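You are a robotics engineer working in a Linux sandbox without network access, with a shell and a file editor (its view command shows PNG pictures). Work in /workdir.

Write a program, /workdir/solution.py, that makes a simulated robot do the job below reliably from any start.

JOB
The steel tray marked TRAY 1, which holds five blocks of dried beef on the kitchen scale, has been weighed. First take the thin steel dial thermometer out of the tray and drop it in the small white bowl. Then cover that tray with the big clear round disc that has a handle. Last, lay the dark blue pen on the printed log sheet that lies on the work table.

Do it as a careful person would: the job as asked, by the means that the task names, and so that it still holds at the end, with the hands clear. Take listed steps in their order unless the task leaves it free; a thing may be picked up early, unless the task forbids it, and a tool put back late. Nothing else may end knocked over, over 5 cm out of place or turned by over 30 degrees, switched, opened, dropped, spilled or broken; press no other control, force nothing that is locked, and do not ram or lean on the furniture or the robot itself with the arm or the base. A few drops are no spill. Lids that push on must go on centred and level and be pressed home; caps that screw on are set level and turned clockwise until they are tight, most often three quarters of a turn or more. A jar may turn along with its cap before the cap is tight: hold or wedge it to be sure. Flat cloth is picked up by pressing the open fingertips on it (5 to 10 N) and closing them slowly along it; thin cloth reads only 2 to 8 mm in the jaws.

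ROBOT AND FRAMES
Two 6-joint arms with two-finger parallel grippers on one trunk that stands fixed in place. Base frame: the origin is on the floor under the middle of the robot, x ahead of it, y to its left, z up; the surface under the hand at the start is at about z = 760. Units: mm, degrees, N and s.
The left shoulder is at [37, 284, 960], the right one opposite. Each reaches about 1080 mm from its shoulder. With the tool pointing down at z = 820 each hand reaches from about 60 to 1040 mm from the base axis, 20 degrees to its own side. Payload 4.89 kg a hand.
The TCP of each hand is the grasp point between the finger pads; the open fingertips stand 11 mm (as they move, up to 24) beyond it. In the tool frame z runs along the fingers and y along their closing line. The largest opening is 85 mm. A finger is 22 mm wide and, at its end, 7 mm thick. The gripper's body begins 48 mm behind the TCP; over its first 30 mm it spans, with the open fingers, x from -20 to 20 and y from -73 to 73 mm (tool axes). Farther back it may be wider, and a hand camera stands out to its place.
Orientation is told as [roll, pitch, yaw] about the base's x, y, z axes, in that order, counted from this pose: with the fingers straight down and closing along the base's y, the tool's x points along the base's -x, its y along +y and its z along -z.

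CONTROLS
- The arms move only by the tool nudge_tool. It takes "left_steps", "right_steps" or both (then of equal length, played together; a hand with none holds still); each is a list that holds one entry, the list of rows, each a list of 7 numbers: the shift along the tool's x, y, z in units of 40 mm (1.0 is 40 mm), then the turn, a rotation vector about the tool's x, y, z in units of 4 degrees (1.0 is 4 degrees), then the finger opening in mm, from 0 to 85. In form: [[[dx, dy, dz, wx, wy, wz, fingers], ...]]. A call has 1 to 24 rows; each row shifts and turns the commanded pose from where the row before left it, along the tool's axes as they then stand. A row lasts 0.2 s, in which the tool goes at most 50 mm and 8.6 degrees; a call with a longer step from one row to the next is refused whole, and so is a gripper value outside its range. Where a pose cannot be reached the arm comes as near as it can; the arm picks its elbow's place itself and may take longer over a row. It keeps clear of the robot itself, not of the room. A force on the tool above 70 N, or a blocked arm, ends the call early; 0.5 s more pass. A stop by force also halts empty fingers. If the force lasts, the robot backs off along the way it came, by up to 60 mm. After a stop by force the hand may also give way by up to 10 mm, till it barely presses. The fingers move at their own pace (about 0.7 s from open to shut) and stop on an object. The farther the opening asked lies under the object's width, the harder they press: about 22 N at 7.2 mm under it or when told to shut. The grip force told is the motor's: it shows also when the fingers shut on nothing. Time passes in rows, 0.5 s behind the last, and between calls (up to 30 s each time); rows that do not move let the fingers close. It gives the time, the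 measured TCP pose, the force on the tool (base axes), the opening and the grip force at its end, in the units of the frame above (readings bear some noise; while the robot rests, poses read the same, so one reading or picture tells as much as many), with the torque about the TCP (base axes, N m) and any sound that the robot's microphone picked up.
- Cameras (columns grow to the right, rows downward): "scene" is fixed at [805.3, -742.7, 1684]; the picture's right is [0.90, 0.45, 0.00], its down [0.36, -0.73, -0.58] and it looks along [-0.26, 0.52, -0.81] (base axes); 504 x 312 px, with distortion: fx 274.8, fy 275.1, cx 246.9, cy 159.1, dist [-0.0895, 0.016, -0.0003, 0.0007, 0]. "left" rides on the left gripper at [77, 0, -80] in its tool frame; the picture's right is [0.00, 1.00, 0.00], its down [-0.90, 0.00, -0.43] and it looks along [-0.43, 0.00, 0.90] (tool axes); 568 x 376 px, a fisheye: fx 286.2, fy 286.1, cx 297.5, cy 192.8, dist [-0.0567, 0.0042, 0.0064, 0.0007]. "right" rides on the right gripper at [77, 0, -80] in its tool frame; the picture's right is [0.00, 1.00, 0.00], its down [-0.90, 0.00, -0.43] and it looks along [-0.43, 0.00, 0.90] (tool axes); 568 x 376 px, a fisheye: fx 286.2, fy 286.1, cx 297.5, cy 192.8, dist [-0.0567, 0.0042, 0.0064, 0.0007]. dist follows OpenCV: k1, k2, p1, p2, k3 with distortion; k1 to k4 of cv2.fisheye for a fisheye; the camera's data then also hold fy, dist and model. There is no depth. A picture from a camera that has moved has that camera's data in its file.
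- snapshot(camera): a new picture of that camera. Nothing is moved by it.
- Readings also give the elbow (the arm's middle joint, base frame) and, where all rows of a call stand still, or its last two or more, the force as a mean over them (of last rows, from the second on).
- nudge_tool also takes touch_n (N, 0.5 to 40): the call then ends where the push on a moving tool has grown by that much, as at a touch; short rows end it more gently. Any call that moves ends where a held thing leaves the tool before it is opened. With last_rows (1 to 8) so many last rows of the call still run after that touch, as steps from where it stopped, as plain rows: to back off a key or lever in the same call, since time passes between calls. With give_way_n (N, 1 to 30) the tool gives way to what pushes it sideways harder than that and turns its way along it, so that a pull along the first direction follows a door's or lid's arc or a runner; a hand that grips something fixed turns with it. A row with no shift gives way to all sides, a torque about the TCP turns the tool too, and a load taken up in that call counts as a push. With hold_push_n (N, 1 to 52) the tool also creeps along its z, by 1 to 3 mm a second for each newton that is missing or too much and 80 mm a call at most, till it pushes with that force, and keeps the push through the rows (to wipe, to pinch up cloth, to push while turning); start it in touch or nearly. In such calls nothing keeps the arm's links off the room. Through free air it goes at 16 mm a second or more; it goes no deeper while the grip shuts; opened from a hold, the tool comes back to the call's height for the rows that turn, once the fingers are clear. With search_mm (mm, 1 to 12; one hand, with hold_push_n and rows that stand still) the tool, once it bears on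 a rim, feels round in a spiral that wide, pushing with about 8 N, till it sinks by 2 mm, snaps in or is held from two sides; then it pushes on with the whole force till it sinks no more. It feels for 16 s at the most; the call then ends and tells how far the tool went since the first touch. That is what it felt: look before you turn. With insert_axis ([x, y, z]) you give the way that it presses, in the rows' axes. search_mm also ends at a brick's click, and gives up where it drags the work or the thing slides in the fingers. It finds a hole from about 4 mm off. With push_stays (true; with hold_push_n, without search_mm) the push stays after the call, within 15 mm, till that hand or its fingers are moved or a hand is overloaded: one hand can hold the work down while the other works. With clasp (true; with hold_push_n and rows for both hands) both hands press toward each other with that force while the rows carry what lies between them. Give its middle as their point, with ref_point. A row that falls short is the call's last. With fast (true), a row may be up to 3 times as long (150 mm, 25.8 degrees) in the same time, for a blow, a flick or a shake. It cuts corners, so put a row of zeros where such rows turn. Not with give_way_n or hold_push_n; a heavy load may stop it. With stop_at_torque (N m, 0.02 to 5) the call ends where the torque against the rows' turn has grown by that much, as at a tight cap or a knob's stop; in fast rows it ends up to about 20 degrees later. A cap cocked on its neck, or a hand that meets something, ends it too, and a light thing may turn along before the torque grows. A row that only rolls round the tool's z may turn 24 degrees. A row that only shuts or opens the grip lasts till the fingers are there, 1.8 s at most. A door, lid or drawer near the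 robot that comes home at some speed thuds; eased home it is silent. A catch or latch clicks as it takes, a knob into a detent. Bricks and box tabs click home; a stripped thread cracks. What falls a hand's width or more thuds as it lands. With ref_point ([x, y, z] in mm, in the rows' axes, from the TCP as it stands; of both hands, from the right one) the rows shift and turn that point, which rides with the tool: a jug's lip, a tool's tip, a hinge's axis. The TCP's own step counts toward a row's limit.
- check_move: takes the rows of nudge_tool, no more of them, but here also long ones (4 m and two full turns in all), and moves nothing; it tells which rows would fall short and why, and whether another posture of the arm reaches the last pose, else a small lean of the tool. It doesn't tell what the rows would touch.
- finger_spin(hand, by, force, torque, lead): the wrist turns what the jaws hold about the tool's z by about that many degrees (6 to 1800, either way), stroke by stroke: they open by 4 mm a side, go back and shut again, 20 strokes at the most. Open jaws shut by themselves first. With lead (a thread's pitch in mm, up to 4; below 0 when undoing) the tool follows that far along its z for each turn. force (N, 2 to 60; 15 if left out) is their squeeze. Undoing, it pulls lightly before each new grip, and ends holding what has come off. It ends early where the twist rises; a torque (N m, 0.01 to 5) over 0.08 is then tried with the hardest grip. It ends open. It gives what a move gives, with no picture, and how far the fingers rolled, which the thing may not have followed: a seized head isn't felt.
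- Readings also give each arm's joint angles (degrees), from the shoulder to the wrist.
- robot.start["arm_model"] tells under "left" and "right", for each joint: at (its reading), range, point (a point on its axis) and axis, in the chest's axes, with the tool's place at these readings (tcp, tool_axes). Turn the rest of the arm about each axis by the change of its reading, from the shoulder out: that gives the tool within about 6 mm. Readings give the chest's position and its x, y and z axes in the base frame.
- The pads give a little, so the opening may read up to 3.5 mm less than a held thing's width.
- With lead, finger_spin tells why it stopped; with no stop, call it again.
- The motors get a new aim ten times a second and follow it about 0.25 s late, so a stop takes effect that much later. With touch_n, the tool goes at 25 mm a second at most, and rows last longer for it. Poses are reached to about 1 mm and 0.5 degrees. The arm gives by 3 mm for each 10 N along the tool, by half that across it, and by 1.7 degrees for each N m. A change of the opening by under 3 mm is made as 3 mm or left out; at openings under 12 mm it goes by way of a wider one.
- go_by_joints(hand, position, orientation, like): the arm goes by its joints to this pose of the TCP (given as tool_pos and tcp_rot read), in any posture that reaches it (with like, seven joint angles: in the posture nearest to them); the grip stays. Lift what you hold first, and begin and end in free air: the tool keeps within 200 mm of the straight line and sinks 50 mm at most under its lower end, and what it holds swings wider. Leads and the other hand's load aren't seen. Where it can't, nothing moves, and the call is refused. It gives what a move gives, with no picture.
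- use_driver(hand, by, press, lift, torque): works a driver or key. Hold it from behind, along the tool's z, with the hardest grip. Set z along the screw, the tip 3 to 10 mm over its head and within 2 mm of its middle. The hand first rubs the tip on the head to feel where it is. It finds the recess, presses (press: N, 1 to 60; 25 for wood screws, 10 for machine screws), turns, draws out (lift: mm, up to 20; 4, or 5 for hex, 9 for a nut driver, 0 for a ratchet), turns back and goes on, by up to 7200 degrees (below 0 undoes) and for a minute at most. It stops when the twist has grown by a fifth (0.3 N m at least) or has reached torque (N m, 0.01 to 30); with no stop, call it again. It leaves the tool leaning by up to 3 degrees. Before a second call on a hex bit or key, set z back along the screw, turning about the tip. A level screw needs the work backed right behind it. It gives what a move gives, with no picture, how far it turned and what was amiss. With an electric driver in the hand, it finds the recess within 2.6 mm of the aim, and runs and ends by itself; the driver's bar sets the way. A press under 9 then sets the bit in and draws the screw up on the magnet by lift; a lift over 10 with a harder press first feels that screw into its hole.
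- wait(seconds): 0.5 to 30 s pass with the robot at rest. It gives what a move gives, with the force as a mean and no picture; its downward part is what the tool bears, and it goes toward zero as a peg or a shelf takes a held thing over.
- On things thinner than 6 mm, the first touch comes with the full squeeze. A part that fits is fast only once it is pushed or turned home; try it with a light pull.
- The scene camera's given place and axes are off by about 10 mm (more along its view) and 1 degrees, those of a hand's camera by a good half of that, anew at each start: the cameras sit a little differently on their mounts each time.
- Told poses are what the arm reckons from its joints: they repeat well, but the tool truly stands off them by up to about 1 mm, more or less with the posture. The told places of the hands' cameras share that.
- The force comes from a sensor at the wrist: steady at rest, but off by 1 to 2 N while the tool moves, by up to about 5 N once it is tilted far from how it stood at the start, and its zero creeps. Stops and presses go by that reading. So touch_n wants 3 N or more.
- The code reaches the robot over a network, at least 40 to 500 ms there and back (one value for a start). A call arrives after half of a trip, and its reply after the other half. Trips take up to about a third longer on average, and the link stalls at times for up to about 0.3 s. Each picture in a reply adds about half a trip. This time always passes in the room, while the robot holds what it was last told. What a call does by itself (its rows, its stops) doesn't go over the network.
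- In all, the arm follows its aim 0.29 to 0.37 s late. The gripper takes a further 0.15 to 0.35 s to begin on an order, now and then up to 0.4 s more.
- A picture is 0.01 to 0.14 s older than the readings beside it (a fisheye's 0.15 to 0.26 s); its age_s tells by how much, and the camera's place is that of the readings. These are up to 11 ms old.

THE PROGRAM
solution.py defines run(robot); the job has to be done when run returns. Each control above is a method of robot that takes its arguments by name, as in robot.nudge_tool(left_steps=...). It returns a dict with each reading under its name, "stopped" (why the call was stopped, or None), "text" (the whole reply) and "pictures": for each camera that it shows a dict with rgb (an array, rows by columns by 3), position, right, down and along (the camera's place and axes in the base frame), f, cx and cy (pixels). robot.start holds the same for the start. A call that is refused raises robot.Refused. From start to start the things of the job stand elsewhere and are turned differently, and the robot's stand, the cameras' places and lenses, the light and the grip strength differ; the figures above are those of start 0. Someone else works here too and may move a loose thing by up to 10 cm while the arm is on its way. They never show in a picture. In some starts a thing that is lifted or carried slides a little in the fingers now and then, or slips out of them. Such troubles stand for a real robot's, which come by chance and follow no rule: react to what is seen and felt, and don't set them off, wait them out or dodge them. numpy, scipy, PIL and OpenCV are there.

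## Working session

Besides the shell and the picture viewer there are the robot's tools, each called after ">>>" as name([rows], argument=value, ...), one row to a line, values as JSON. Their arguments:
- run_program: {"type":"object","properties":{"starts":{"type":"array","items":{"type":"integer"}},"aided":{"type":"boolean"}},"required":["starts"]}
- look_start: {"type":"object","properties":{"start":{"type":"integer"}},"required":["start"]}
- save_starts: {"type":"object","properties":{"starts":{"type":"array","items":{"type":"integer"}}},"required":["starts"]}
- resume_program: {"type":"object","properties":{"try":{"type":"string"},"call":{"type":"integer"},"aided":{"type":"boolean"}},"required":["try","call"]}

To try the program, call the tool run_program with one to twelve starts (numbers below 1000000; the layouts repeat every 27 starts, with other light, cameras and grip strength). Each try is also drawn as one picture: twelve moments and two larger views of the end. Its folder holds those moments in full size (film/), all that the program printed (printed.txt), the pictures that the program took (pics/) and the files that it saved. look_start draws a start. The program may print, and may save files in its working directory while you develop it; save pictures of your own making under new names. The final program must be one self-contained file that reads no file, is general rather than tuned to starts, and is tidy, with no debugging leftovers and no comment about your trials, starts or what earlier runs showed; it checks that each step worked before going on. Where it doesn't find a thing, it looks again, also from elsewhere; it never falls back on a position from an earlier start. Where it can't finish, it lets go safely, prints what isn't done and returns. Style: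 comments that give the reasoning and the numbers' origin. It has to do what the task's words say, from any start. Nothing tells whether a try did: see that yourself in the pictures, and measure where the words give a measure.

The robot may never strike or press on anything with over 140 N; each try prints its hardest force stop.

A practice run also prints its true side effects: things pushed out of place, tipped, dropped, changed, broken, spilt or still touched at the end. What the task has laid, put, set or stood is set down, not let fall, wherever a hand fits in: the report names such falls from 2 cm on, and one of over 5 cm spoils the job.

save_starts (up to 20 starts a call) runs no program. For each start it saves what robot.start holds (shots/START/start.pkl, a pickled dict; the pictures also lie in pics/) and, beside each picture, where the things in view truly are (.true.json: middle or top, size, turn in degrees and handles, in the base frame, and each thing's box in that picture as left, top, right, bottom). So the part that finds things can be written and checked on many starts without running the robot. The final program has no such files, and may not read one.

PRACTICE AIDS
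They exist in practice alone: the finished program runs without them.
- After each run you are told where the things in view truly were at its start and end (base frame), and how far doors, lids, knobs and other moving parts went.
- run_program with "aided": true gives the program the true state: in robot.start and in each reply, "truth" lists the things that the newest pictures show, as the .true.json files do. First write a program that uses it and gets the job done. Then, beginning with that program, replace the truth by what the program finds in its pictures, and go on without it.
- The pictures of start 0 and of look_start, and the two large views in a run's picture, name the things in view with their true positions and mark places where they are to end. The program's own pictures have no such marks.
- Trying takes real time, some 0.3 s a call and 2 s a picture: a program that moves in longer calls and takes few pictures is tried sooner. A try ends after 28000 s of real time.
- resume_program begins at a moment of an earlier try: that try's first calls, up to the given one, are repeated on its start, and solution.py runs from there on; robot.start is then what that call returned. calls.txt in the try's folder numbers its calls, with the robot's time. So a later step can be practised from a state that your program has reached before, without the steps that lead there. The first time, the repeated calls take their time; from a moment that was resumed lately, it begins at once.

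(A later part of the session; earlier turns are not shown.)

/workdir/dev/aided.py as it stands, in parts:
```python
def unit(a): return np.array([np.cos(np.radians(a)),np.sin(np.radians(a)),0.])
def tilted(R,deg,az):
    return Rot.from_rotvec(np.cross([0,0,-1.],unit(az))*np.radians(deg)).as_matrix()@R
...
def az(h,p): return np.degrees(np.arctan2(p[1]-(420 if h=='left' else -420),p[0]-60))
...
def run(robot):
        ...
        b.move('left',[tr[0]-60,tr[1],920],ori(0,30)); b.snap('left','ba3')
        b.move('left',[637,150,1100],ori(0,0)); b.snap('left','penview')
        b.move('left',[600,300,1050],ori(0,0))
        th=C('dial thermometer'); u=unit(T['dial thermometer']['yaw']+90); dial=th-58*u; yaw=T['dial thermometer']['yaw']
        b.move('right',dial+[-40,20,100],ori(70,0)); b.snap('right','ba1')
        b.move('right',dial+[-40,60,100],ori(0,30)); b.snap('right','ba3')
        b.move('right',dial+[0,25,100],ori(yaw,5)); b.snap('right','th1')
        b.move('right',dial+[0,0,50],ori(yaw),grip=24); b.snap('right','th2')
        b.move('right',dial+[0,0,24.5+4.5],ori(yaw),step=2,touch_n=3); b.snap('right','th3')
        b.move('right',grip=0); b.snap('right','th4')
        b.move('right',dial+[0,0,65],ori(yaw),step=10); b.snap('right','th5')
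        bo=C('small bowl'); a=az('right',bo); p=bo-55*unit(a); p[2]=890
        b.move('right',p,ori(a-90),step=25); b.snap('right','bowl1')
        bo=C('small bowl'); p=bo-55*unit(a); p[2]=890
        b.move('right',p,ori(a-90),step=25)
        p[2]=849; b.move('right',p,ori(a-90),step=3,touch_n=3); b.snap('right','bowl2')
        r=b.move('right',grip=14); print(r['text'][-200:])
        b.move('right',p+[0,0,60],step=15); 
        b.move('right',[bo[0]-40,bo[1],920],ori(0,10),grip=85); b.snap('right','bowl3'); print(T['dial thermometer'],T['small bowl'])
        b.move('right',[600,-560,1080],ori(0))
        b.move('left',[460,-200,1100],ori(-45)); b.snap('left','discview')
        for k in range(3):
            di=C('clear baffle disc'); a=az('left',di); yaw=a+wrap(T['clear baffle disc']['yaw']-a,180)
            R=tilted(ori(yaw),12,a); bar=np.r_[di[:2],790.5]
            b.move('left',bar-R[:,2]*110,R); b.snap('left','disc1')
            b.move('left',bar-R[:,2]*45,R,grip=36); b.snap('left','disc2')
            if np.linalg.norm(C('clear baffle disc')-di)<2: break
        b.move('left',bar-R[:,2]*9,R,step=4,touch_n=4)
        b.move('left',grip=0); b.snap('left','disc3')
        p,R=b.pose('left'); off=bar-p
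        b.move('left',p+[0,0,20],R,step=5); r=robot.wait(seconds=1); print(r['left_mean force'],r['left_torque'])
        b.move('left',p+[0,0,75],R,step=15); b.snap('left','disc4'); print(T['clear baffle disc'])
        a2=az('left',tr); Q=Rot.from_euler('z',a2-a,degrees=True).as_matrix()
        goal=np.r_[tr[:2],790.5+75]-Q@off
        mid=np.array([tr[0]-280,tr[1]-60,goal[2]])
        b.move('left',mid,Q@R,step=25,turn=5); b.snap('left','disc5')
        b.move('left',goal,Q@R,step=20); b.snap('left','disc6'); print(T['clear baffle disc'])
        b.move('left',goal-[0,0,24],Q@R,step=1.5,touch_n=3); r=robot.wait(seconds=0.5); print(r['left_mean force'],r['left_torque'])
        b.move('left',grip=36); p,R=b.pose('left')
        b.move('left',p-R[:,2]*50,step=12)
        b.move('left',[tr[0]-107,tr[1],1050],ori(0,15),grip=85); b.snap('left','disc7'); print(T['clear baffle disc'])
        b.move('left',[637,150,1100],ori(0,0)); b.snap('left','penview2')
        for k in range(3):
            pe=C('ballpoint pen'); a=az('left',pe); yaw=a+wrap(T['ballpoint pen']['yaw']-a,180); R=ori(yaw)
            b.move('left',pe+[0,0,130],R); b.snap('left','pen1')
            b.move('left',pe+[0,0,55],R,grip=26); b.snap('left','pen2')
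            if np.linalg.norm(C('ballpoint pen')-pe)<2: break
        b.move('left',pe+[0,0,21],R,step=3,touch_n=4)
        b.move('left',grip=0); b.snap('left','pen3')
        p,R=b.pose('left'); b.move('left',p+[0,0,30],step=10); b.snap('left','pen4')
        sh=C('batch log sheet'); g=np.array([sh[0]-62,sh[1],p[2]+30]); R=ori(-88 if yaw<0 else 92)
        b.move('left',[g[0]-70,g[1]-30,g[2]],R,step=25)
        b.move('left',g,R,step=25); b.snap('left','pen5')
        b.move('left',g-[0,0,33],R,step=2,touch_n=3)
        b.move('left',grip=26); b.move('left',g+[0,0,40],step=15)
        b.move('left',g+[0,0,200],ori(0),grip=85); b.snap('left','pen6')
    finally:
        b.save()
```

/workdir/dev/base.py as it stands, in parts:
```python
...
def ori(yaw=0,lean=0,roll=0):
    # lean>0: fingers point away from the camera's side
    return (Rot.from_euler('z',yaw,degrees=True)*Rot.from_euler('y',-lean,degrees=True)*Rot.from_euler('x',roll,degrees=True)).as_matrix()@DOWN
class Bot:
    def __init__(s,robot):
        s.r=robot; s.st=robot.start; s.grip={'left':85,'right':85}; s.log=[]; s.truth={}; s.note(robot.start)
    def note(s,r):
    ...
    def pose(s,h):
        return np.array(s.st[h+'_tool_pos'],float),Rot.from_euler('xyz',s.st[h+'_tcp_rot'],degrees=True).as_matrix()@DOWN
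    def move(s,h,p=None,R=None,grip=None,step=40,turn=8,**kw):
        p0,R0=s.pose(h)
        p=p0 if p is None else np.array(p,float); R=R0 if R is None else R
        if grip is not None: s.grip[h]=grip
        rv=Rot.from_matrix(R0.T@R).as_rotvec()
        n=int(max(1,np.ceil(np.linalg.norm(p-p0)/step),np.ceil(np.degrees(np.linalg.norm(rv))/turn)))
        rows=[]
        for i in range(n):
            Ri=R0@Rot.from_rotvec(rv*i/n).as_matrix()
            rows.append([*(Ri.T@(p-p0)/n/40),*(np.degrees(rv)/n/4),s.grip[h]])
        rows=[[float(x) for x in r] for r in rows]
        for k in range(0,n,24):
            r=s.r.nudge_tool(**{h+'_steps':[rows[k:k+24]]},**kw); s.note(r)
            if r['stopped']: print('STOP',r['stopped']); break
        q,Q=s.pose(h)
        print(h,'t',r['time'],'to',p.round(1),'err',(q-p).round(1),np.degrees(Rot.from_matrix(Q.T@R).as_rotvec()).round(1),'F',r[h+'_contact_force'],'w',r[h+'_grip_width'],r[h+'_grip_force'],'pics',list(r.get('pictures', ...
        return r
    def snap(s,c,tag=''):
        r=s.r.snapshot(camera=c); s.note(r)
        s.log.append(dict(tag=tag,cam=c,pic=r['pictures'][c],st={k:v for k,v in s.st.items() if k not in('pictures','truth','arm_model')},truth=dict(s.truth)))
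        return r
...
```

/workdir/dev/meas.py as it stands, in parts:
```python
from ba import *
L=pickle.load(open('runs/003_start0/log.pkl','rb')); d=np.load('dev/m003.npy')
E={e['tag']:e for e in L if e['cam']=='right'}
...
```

```bash
cd /workdir; cut -c1-230 runs/004_start1/printed.txt | sed -n 8,42p; cat > dev/lm.py <<'E'
import sys,cv2,numpy as np,pickle,glob
# lm.py out scale cols runglob tag,tag...
out,sc,cols=sys.argv[1],float(sys.argv[2]),int(sys.argv[3]); tags=sys.argv[5].split(',')
ims=[]
for d in sorted(sum([glob.glob('runs/'+g+'*') for g in sys.argv[4].split(',')],[])):
    for e in pickle.load(open(d+'/log.pkl','rb')):
        if e['tag'] in tags or tags==['all']:
            im=cv2.resize(np.asarray(e['pic']['rgb'])[...,::-1],(int(568*sc),int(376*sc)),interpolation=cv2.INTER_CUBIC if sc>=1 else cv2.INTER_AREA)
            cv2.putText(im,d[5:]+' '+e['tag'],(3,14),0,0.5,(0,255,255),1); ims.append(im)
while len(ims)%cols: ims.append(np.zeros_like(ims[0]))
cv2.imwrite(out,np.vstack([np.hstack(ims[i:i+cols]) for i in range(0,len(ims),cols)]))
E
python3 dev/lm.py view/a.png 0.75 4 004 bowlview,trayview,th2,th4,th5,bowl1,bowl2,bowl3,discview,disc2,disc4,disc6,disc7,pen2,pen5,pen6
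```

```text
right t 22.4 to [ 809.  -215.9  919. ] err [0.5 0.5 1. ] [0.2 0.2 0. ] F [0.3, -0.3, 0.4] w 85.2 0.0 pics []
right t 25.6 to [ 809.  -175.9  919. ] err [ 0.3 -0.6  0. ] [-0.1  0.4  0.1] F [0.0, 0.2, -1.1] w 85.2 0.1 pics []
right t 27.6 to [ 849.  -210.9  919. ] err [-0.   0.4 -0.9] [-0.1 -0.4  0.3] F [0.0, 0.1, -0.4] w 85.2 0.0 pics []
right t 30.0 to [ 849.  -235.9  869. ] err [ 0.4  0.2 -0.3] [-0.   0.4 -0.2] F [0.0, -0.1, -0.1] w 24.0 0.0 pics []
right t 33.3 to [ 849.  -235.9  848. ] err [-0.3 -0.   0.6] [ 0.  -0.2 -0.2] F [0.0, 0.1, 0.0] w 24.0 0.1 pics []
right t 35.1 to [ 848.7 -235.9  848.6] err [0.1 0.  0.2] [0. 0. 0.] F [0.3, 0.0, 0.6] w 7.2 31.6 pics []
right t 37.1 to [ 849.  -235.9  884. ] err [-0.   0.2 -0.2] [-0.  -0.1  0.3] F [0.1, 0.2, -0.5] w 7.2 31.9 pics []
right t 40.6 to [ 771.1 -374.5  890. ] err [ 0.2  0.5 -1.4] [0.  0.1 0.1] F [0.4, -0.4, -0.3] w 7.2 31.6 pics []
right t 42.0 to [ 771.1 -374.5  890. ] err [-0.  -0.5  1. ] [ 0.1 -0.4 -0.3] F [0.2, -0.3, -0.3] w 7.2 31.9 pics []
right t 45.8 to [ 771.1 -374.5  849. ] err [ 0.3 -0.5 -0.5] [0.  0.1 0.2] F [-0.3, -0.4, 0.3] w 7.2 32.3 pics []
right t 48.0 to [ 771.4 -375.   848.5] err [-0.1  0.   0. ] [0. 0. 0.] F [0.0, -0.1, 0.0] w 14.4 0.0 pics []
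right_elbow: [322.9, -446.0, 1292.9]
right joints allow a turn about the tool's z of: [90.0, -250.0]
chest position: [-0.0, -0.0, 960.1]
chest axes: [[1.0, 0.0, 0.0], [0.0, 1.0, 0.0], [0.0, 0.0, 1.0]]
right t 49.8 to [ 771.1 -374.5  909. ] err [ 0.1 -0.2  0.2] [ 0.1 -0.  -0. ] F [0.1, -0.3, -0.4] w 14.4 0.0 pics []
right t 52.8 to [ 786. -371.  920.] err [0.1 0.  0. ] [-0.  -0.2 -0.2] F [-0.1, 0.2, 0.0] w 85.2 0.0 pics []
{'name': 'dial thermometer', 'centre': [856.0, -367.0, 809.0], 'size': [30.0, 30.0, 122.0], 'yaw': -90.0, 'tilt': 117, 'foot_top_z': [765.0, 853.0]} {'name': 'small bowl', 'centre': [826.0, -371.0, 794.0], 'size': [150.0, 148.0, 6
right t 55.6 to [ 600. -560. 1080.] err [-0.1  0.3  0.3] [-0.2  0.4 -0. ] F [0.6, -0.2, -0.2] w 85.2 0.0 pics []
left t 59.2 to [ 460. -200. 1100.] err [ 0.2  0.  -1.1] [ 0.3 -0.3  0.2] F [0.1, 0.7, -0.3] w 85.2 0.1 pics []
left t 61.6 to [ 495.2 -226.   898.1] err [-0.  -1.1  0.6] [-0.3 -0.2 -0.2] F [0.0, 0.0, -0.2] w 85.2 0.0 pics []
left t 63.8 to [ 502.8 -237.2  834.5] err [ 1.  -0.1 -0.5] [-0.   0.1  0.1] F [-0.1, 0.3, -0.3] w 36.0 0.1 pics []
left t 65.6 to [ 432.1 -191.5  898.1] err [-0.4 -0.2  0.1] [0.1 0.3 0.2] F [0.4, 0.1, -0.3] w 36.0 0.0 pics []
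left t 67.2 to [ 439.1 -203.   834.5] err [-0.6 -0.1  0.2] [ 0.1 -0.4 -0.2] F [0.0, 0.2, 0.2] w 36.0 0.0 pics []
left t 70.3 to [ 443.  -209.4  799.3] err [ 0.4 -0.5 -0.1] [-0.3  0.2  0.2] F [-0.4, -0.1, -0.3] w 36.0 0.0 pics []
left t 72.0 to [ 443.4 -209.9  799.2] err [0.1 0.2 0.3] [0.  0.  0.1] F [0.4, 0.3, -0.1] w 7.6 31.7 pics []
left t 73.9 to [ 443.5 -209.7  819.5] err [0. 0. 0.] [ 0.1 -0.  -0.1] F [0.1, 0.2, -6.0] w 7.6 31.7 pics []
[0.26, 0.12, -6.07] [0.0, 0.03, 0.0]
left t 77.3 to [ 443.5 -209.7  874.5] err [-0.1 -0.2  0. ] [ 0.1 -0.  -0.1] F [0.6, -0.2, -6.2] w 7.6 31.7 pics []
{'name': 'clear baffle disc', 'centre': [444.0, -212.0, 852.0], 'size': [312.0, 312.0, 35.0], 'yaw': 177.0, 'tilt': 0, 'foot_top_z': [835.0, 870.0], 'handles': [[444.0, -212.0, 865.0]]}
left t 80.2 to [567.  -27.  874.5] err [ 0.3  0.3 -0.3] [ 0.1 -0.1 -0.2] F [-0.3, -0.6, -6.2] w 7.6 31.8 pics []
left t 84.4 to [845.9  33.8 874.5] err [-0.6  0.8  0.7] [-0.4  0.   0.1] F [0.3, -0.4, -5.6] w 8.0 31.7 pics []
{'name': 'clear baffle disc', 'centre': [846.0, 31.0, 844.0], 'size': [312.0, 312.0, 35.0], 'yaw': -150.0, 'tilt': 4, 'foot_top_z': [811.0, 877.0], 'handles': [[845.0, 30.0, 856.0]]}
STOP stopped in row 5 (left hand): the force on the tool changed by as much as was asked; the commanded pose now lies on the row's line, as far along as the tool got
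left t 86.5 to [845.9  33.8 850.5] err [-0.1  0.4 21.1] [0.  0.  0.1] F [-0.4, -0.1, -5.8] w 8.0 32.3 pics []
```

View /workdir/view/a.png

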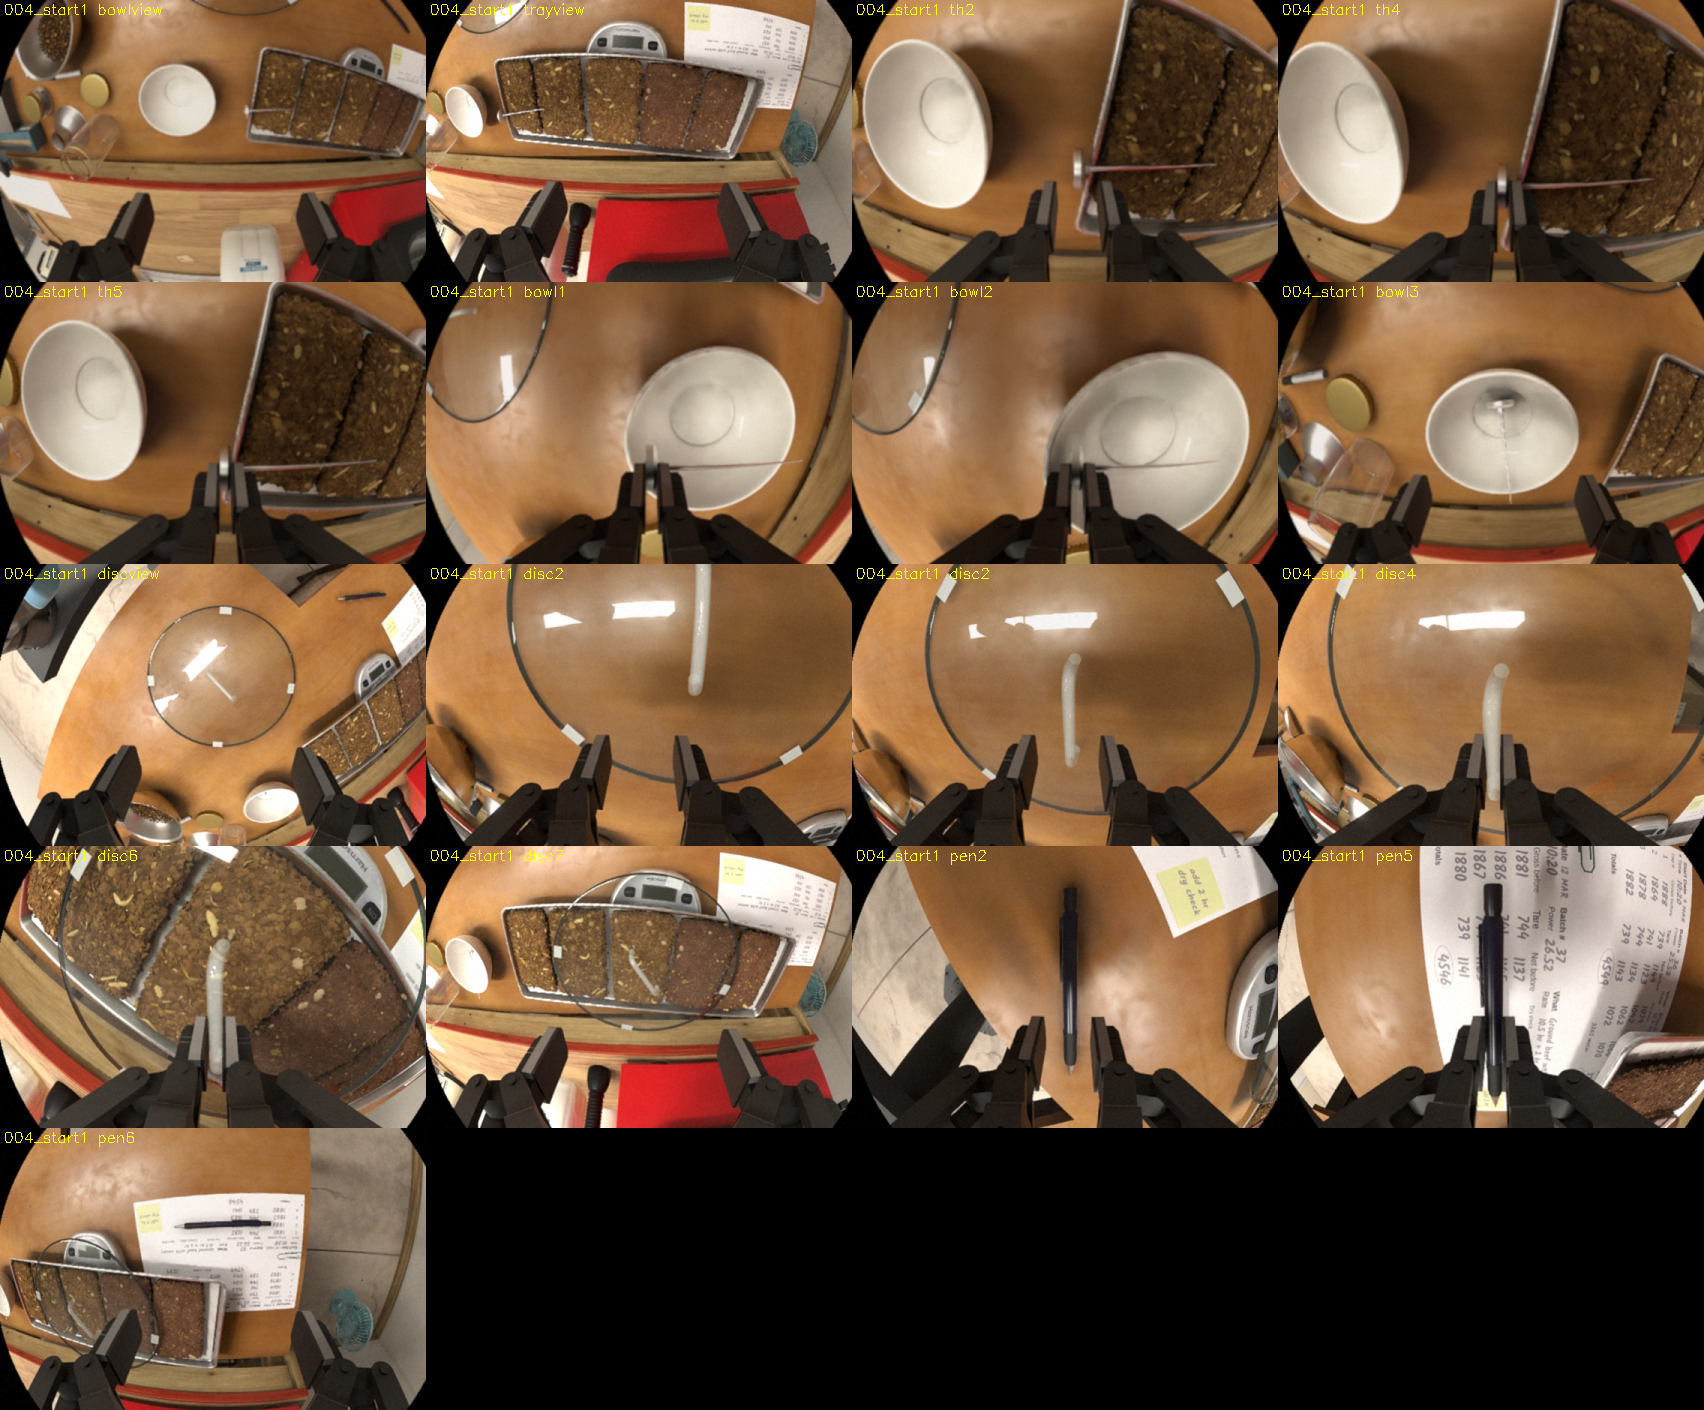

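```bash
cd /workdir; python3 - <<'E'
s=open('dev/base.py').read()
s=s.replace("s.log=[];","s.log=[]; s.held=None; s.last={};")
s=s.replace("""        print(h,'t',r['time'],'to',p.round(1),'err',(q-p).round(1),np.degrees(Rot.from_matrix(Q.T@R).as_rotvec()).round(1),'F',r[h+'_contact_force'],'w',r[h+'_grip_width'],r[h+'_grip_force'],'pics',list(r.get('pictures',{})))
""","""        x=''
        if s.held:
            t=s.truth[s.held]; x='| in hand %s tilt %s'%(((np.array(t['centre'])-q)@Q).round(0),t['tilt'])
        if s.held or np.linalg.norm(q-p)>3: print(h,'t',r['time'],'at',q.round(0),'err %.1f'%np.linalg.norm(q-p),'F',r[h+'_contact_force'],'w',r[h+'_grip_width'],r[h+'_grip_force'],x)
        for n,t in s.truth.items():
            if 'block' in n: continue
            if n in s.last and n!=s.held and np.linalg.norm(np.array(t['centre'])-s.last[n])>2.5: print('MOVED',n,s.last[n],t['centre'],t.get('tilt'),'t',r['time'],h,'at',q.round(0))
            s.last[n]=t['centre']
""").replace("print('STOP',r['stopped'])","print('STOP',r['stopped'][:110])")
open('dev/base.py','w').write(s)
s=open('dev/aided.py').read()
a=s.index("        b.move('right',grip=0); b.snap('right','th4')"); e=s.index("        b.move('right',p+[0,0,60],step=15)")
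s=s[:a]+"""        b.held='dial thermometer'; b.move('right',grip=0)
        b.move('right',dial+[0,0,65],ori(yaw),step=10); b.snap('right','th5')
        t,h,d=[(12,820,57.4),(6,816,55),(0,812,53)][int(robot.start['left_tool_pos'][0]*10)%3]; print('VARIANT',t,h,d)
        for k in range(3):
            bo=C('small bowl'); a=az('right',bo); R=tilted(ori(a-90),-t,a); p=bo-d*unit(a); p[2]=h; p=p-R[:,2]*29
            b.move('right',p+[0,0,45],R,step=25); b.snap('right','bowl1')
            if np.linalg.norm(C('small bowl')-bo)<2: break
        b.move('right',p,R,step=3,touch_n=3); b.snap('right','bowl2')
        b.move('right',grip=12); b.held=None
"""+s[e:]
s=s.replace("print(T['dial thermometer'],T['small bowl'])","print('IN BOWL',C('dial thermometer')-C('small bowl'),T['dial thermometer']['tilt'],T['dial thermometer']['foot_top_z'])")
s=s.replace("b.move('left',bar-R[:,2]*9,R,step=4,touch_n=4)\n","b.move('left',bar-R[:,2]*7,R,step=4,touch_n=4); b.held='clear baffle disc'\n")
s=s.replace("; print(T['clear baffle disc'])","").replace("p+[0,0,75]","p+[0,0,88]").replace("790.5+75","790.5+88")
s=s.replace("mid=np.array([tr[0]-280,tr[1]-60,goal[2]])","mid=(b.pose('left')[0]+goal)/2").replace("b.move('left',goal,Q@R,step=20)","b.move('left',goal-[5,0,0],Q@R,step=20)")
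s=s.replace("""        b.move('left',goal-[0,0,24],Q@R,step=1.5,touch_n=3); r=robot.wait(seconds=0.5); print(r['left_mean force'],r['left_torque'])
        b.move('left',grip=36);""","""        for k in range(4):
            b.move('left',goal-[5,0,40],Q@R,step=1.5,touch_n=6); r=robot.wait(seconds=0.5); print(r['left_mean force'],r['left_torque'])
            if r['left_mean force'][2]>-2: break
        b.move('left',grip=36); b.held=None;""")
s=s.replace("b.move('left',grip=0); b.snap('left','pen3')","b.held='ballpoint pen'; b.move('left',grip=0)")
s=s.replace("b.move('left',grip=26); b.move","b.move('left',grip=26); b.held=None; b.move")
s=s.replace("; b.snap('right','th3')","").replace("; b.snap('left','disc3')","")
open('dev/aided.py','w').write(s)
E
cat dev/base.py dev/aided.py > solution.py; python3 -m py_compile solution.py
```

```text
(no output)
```

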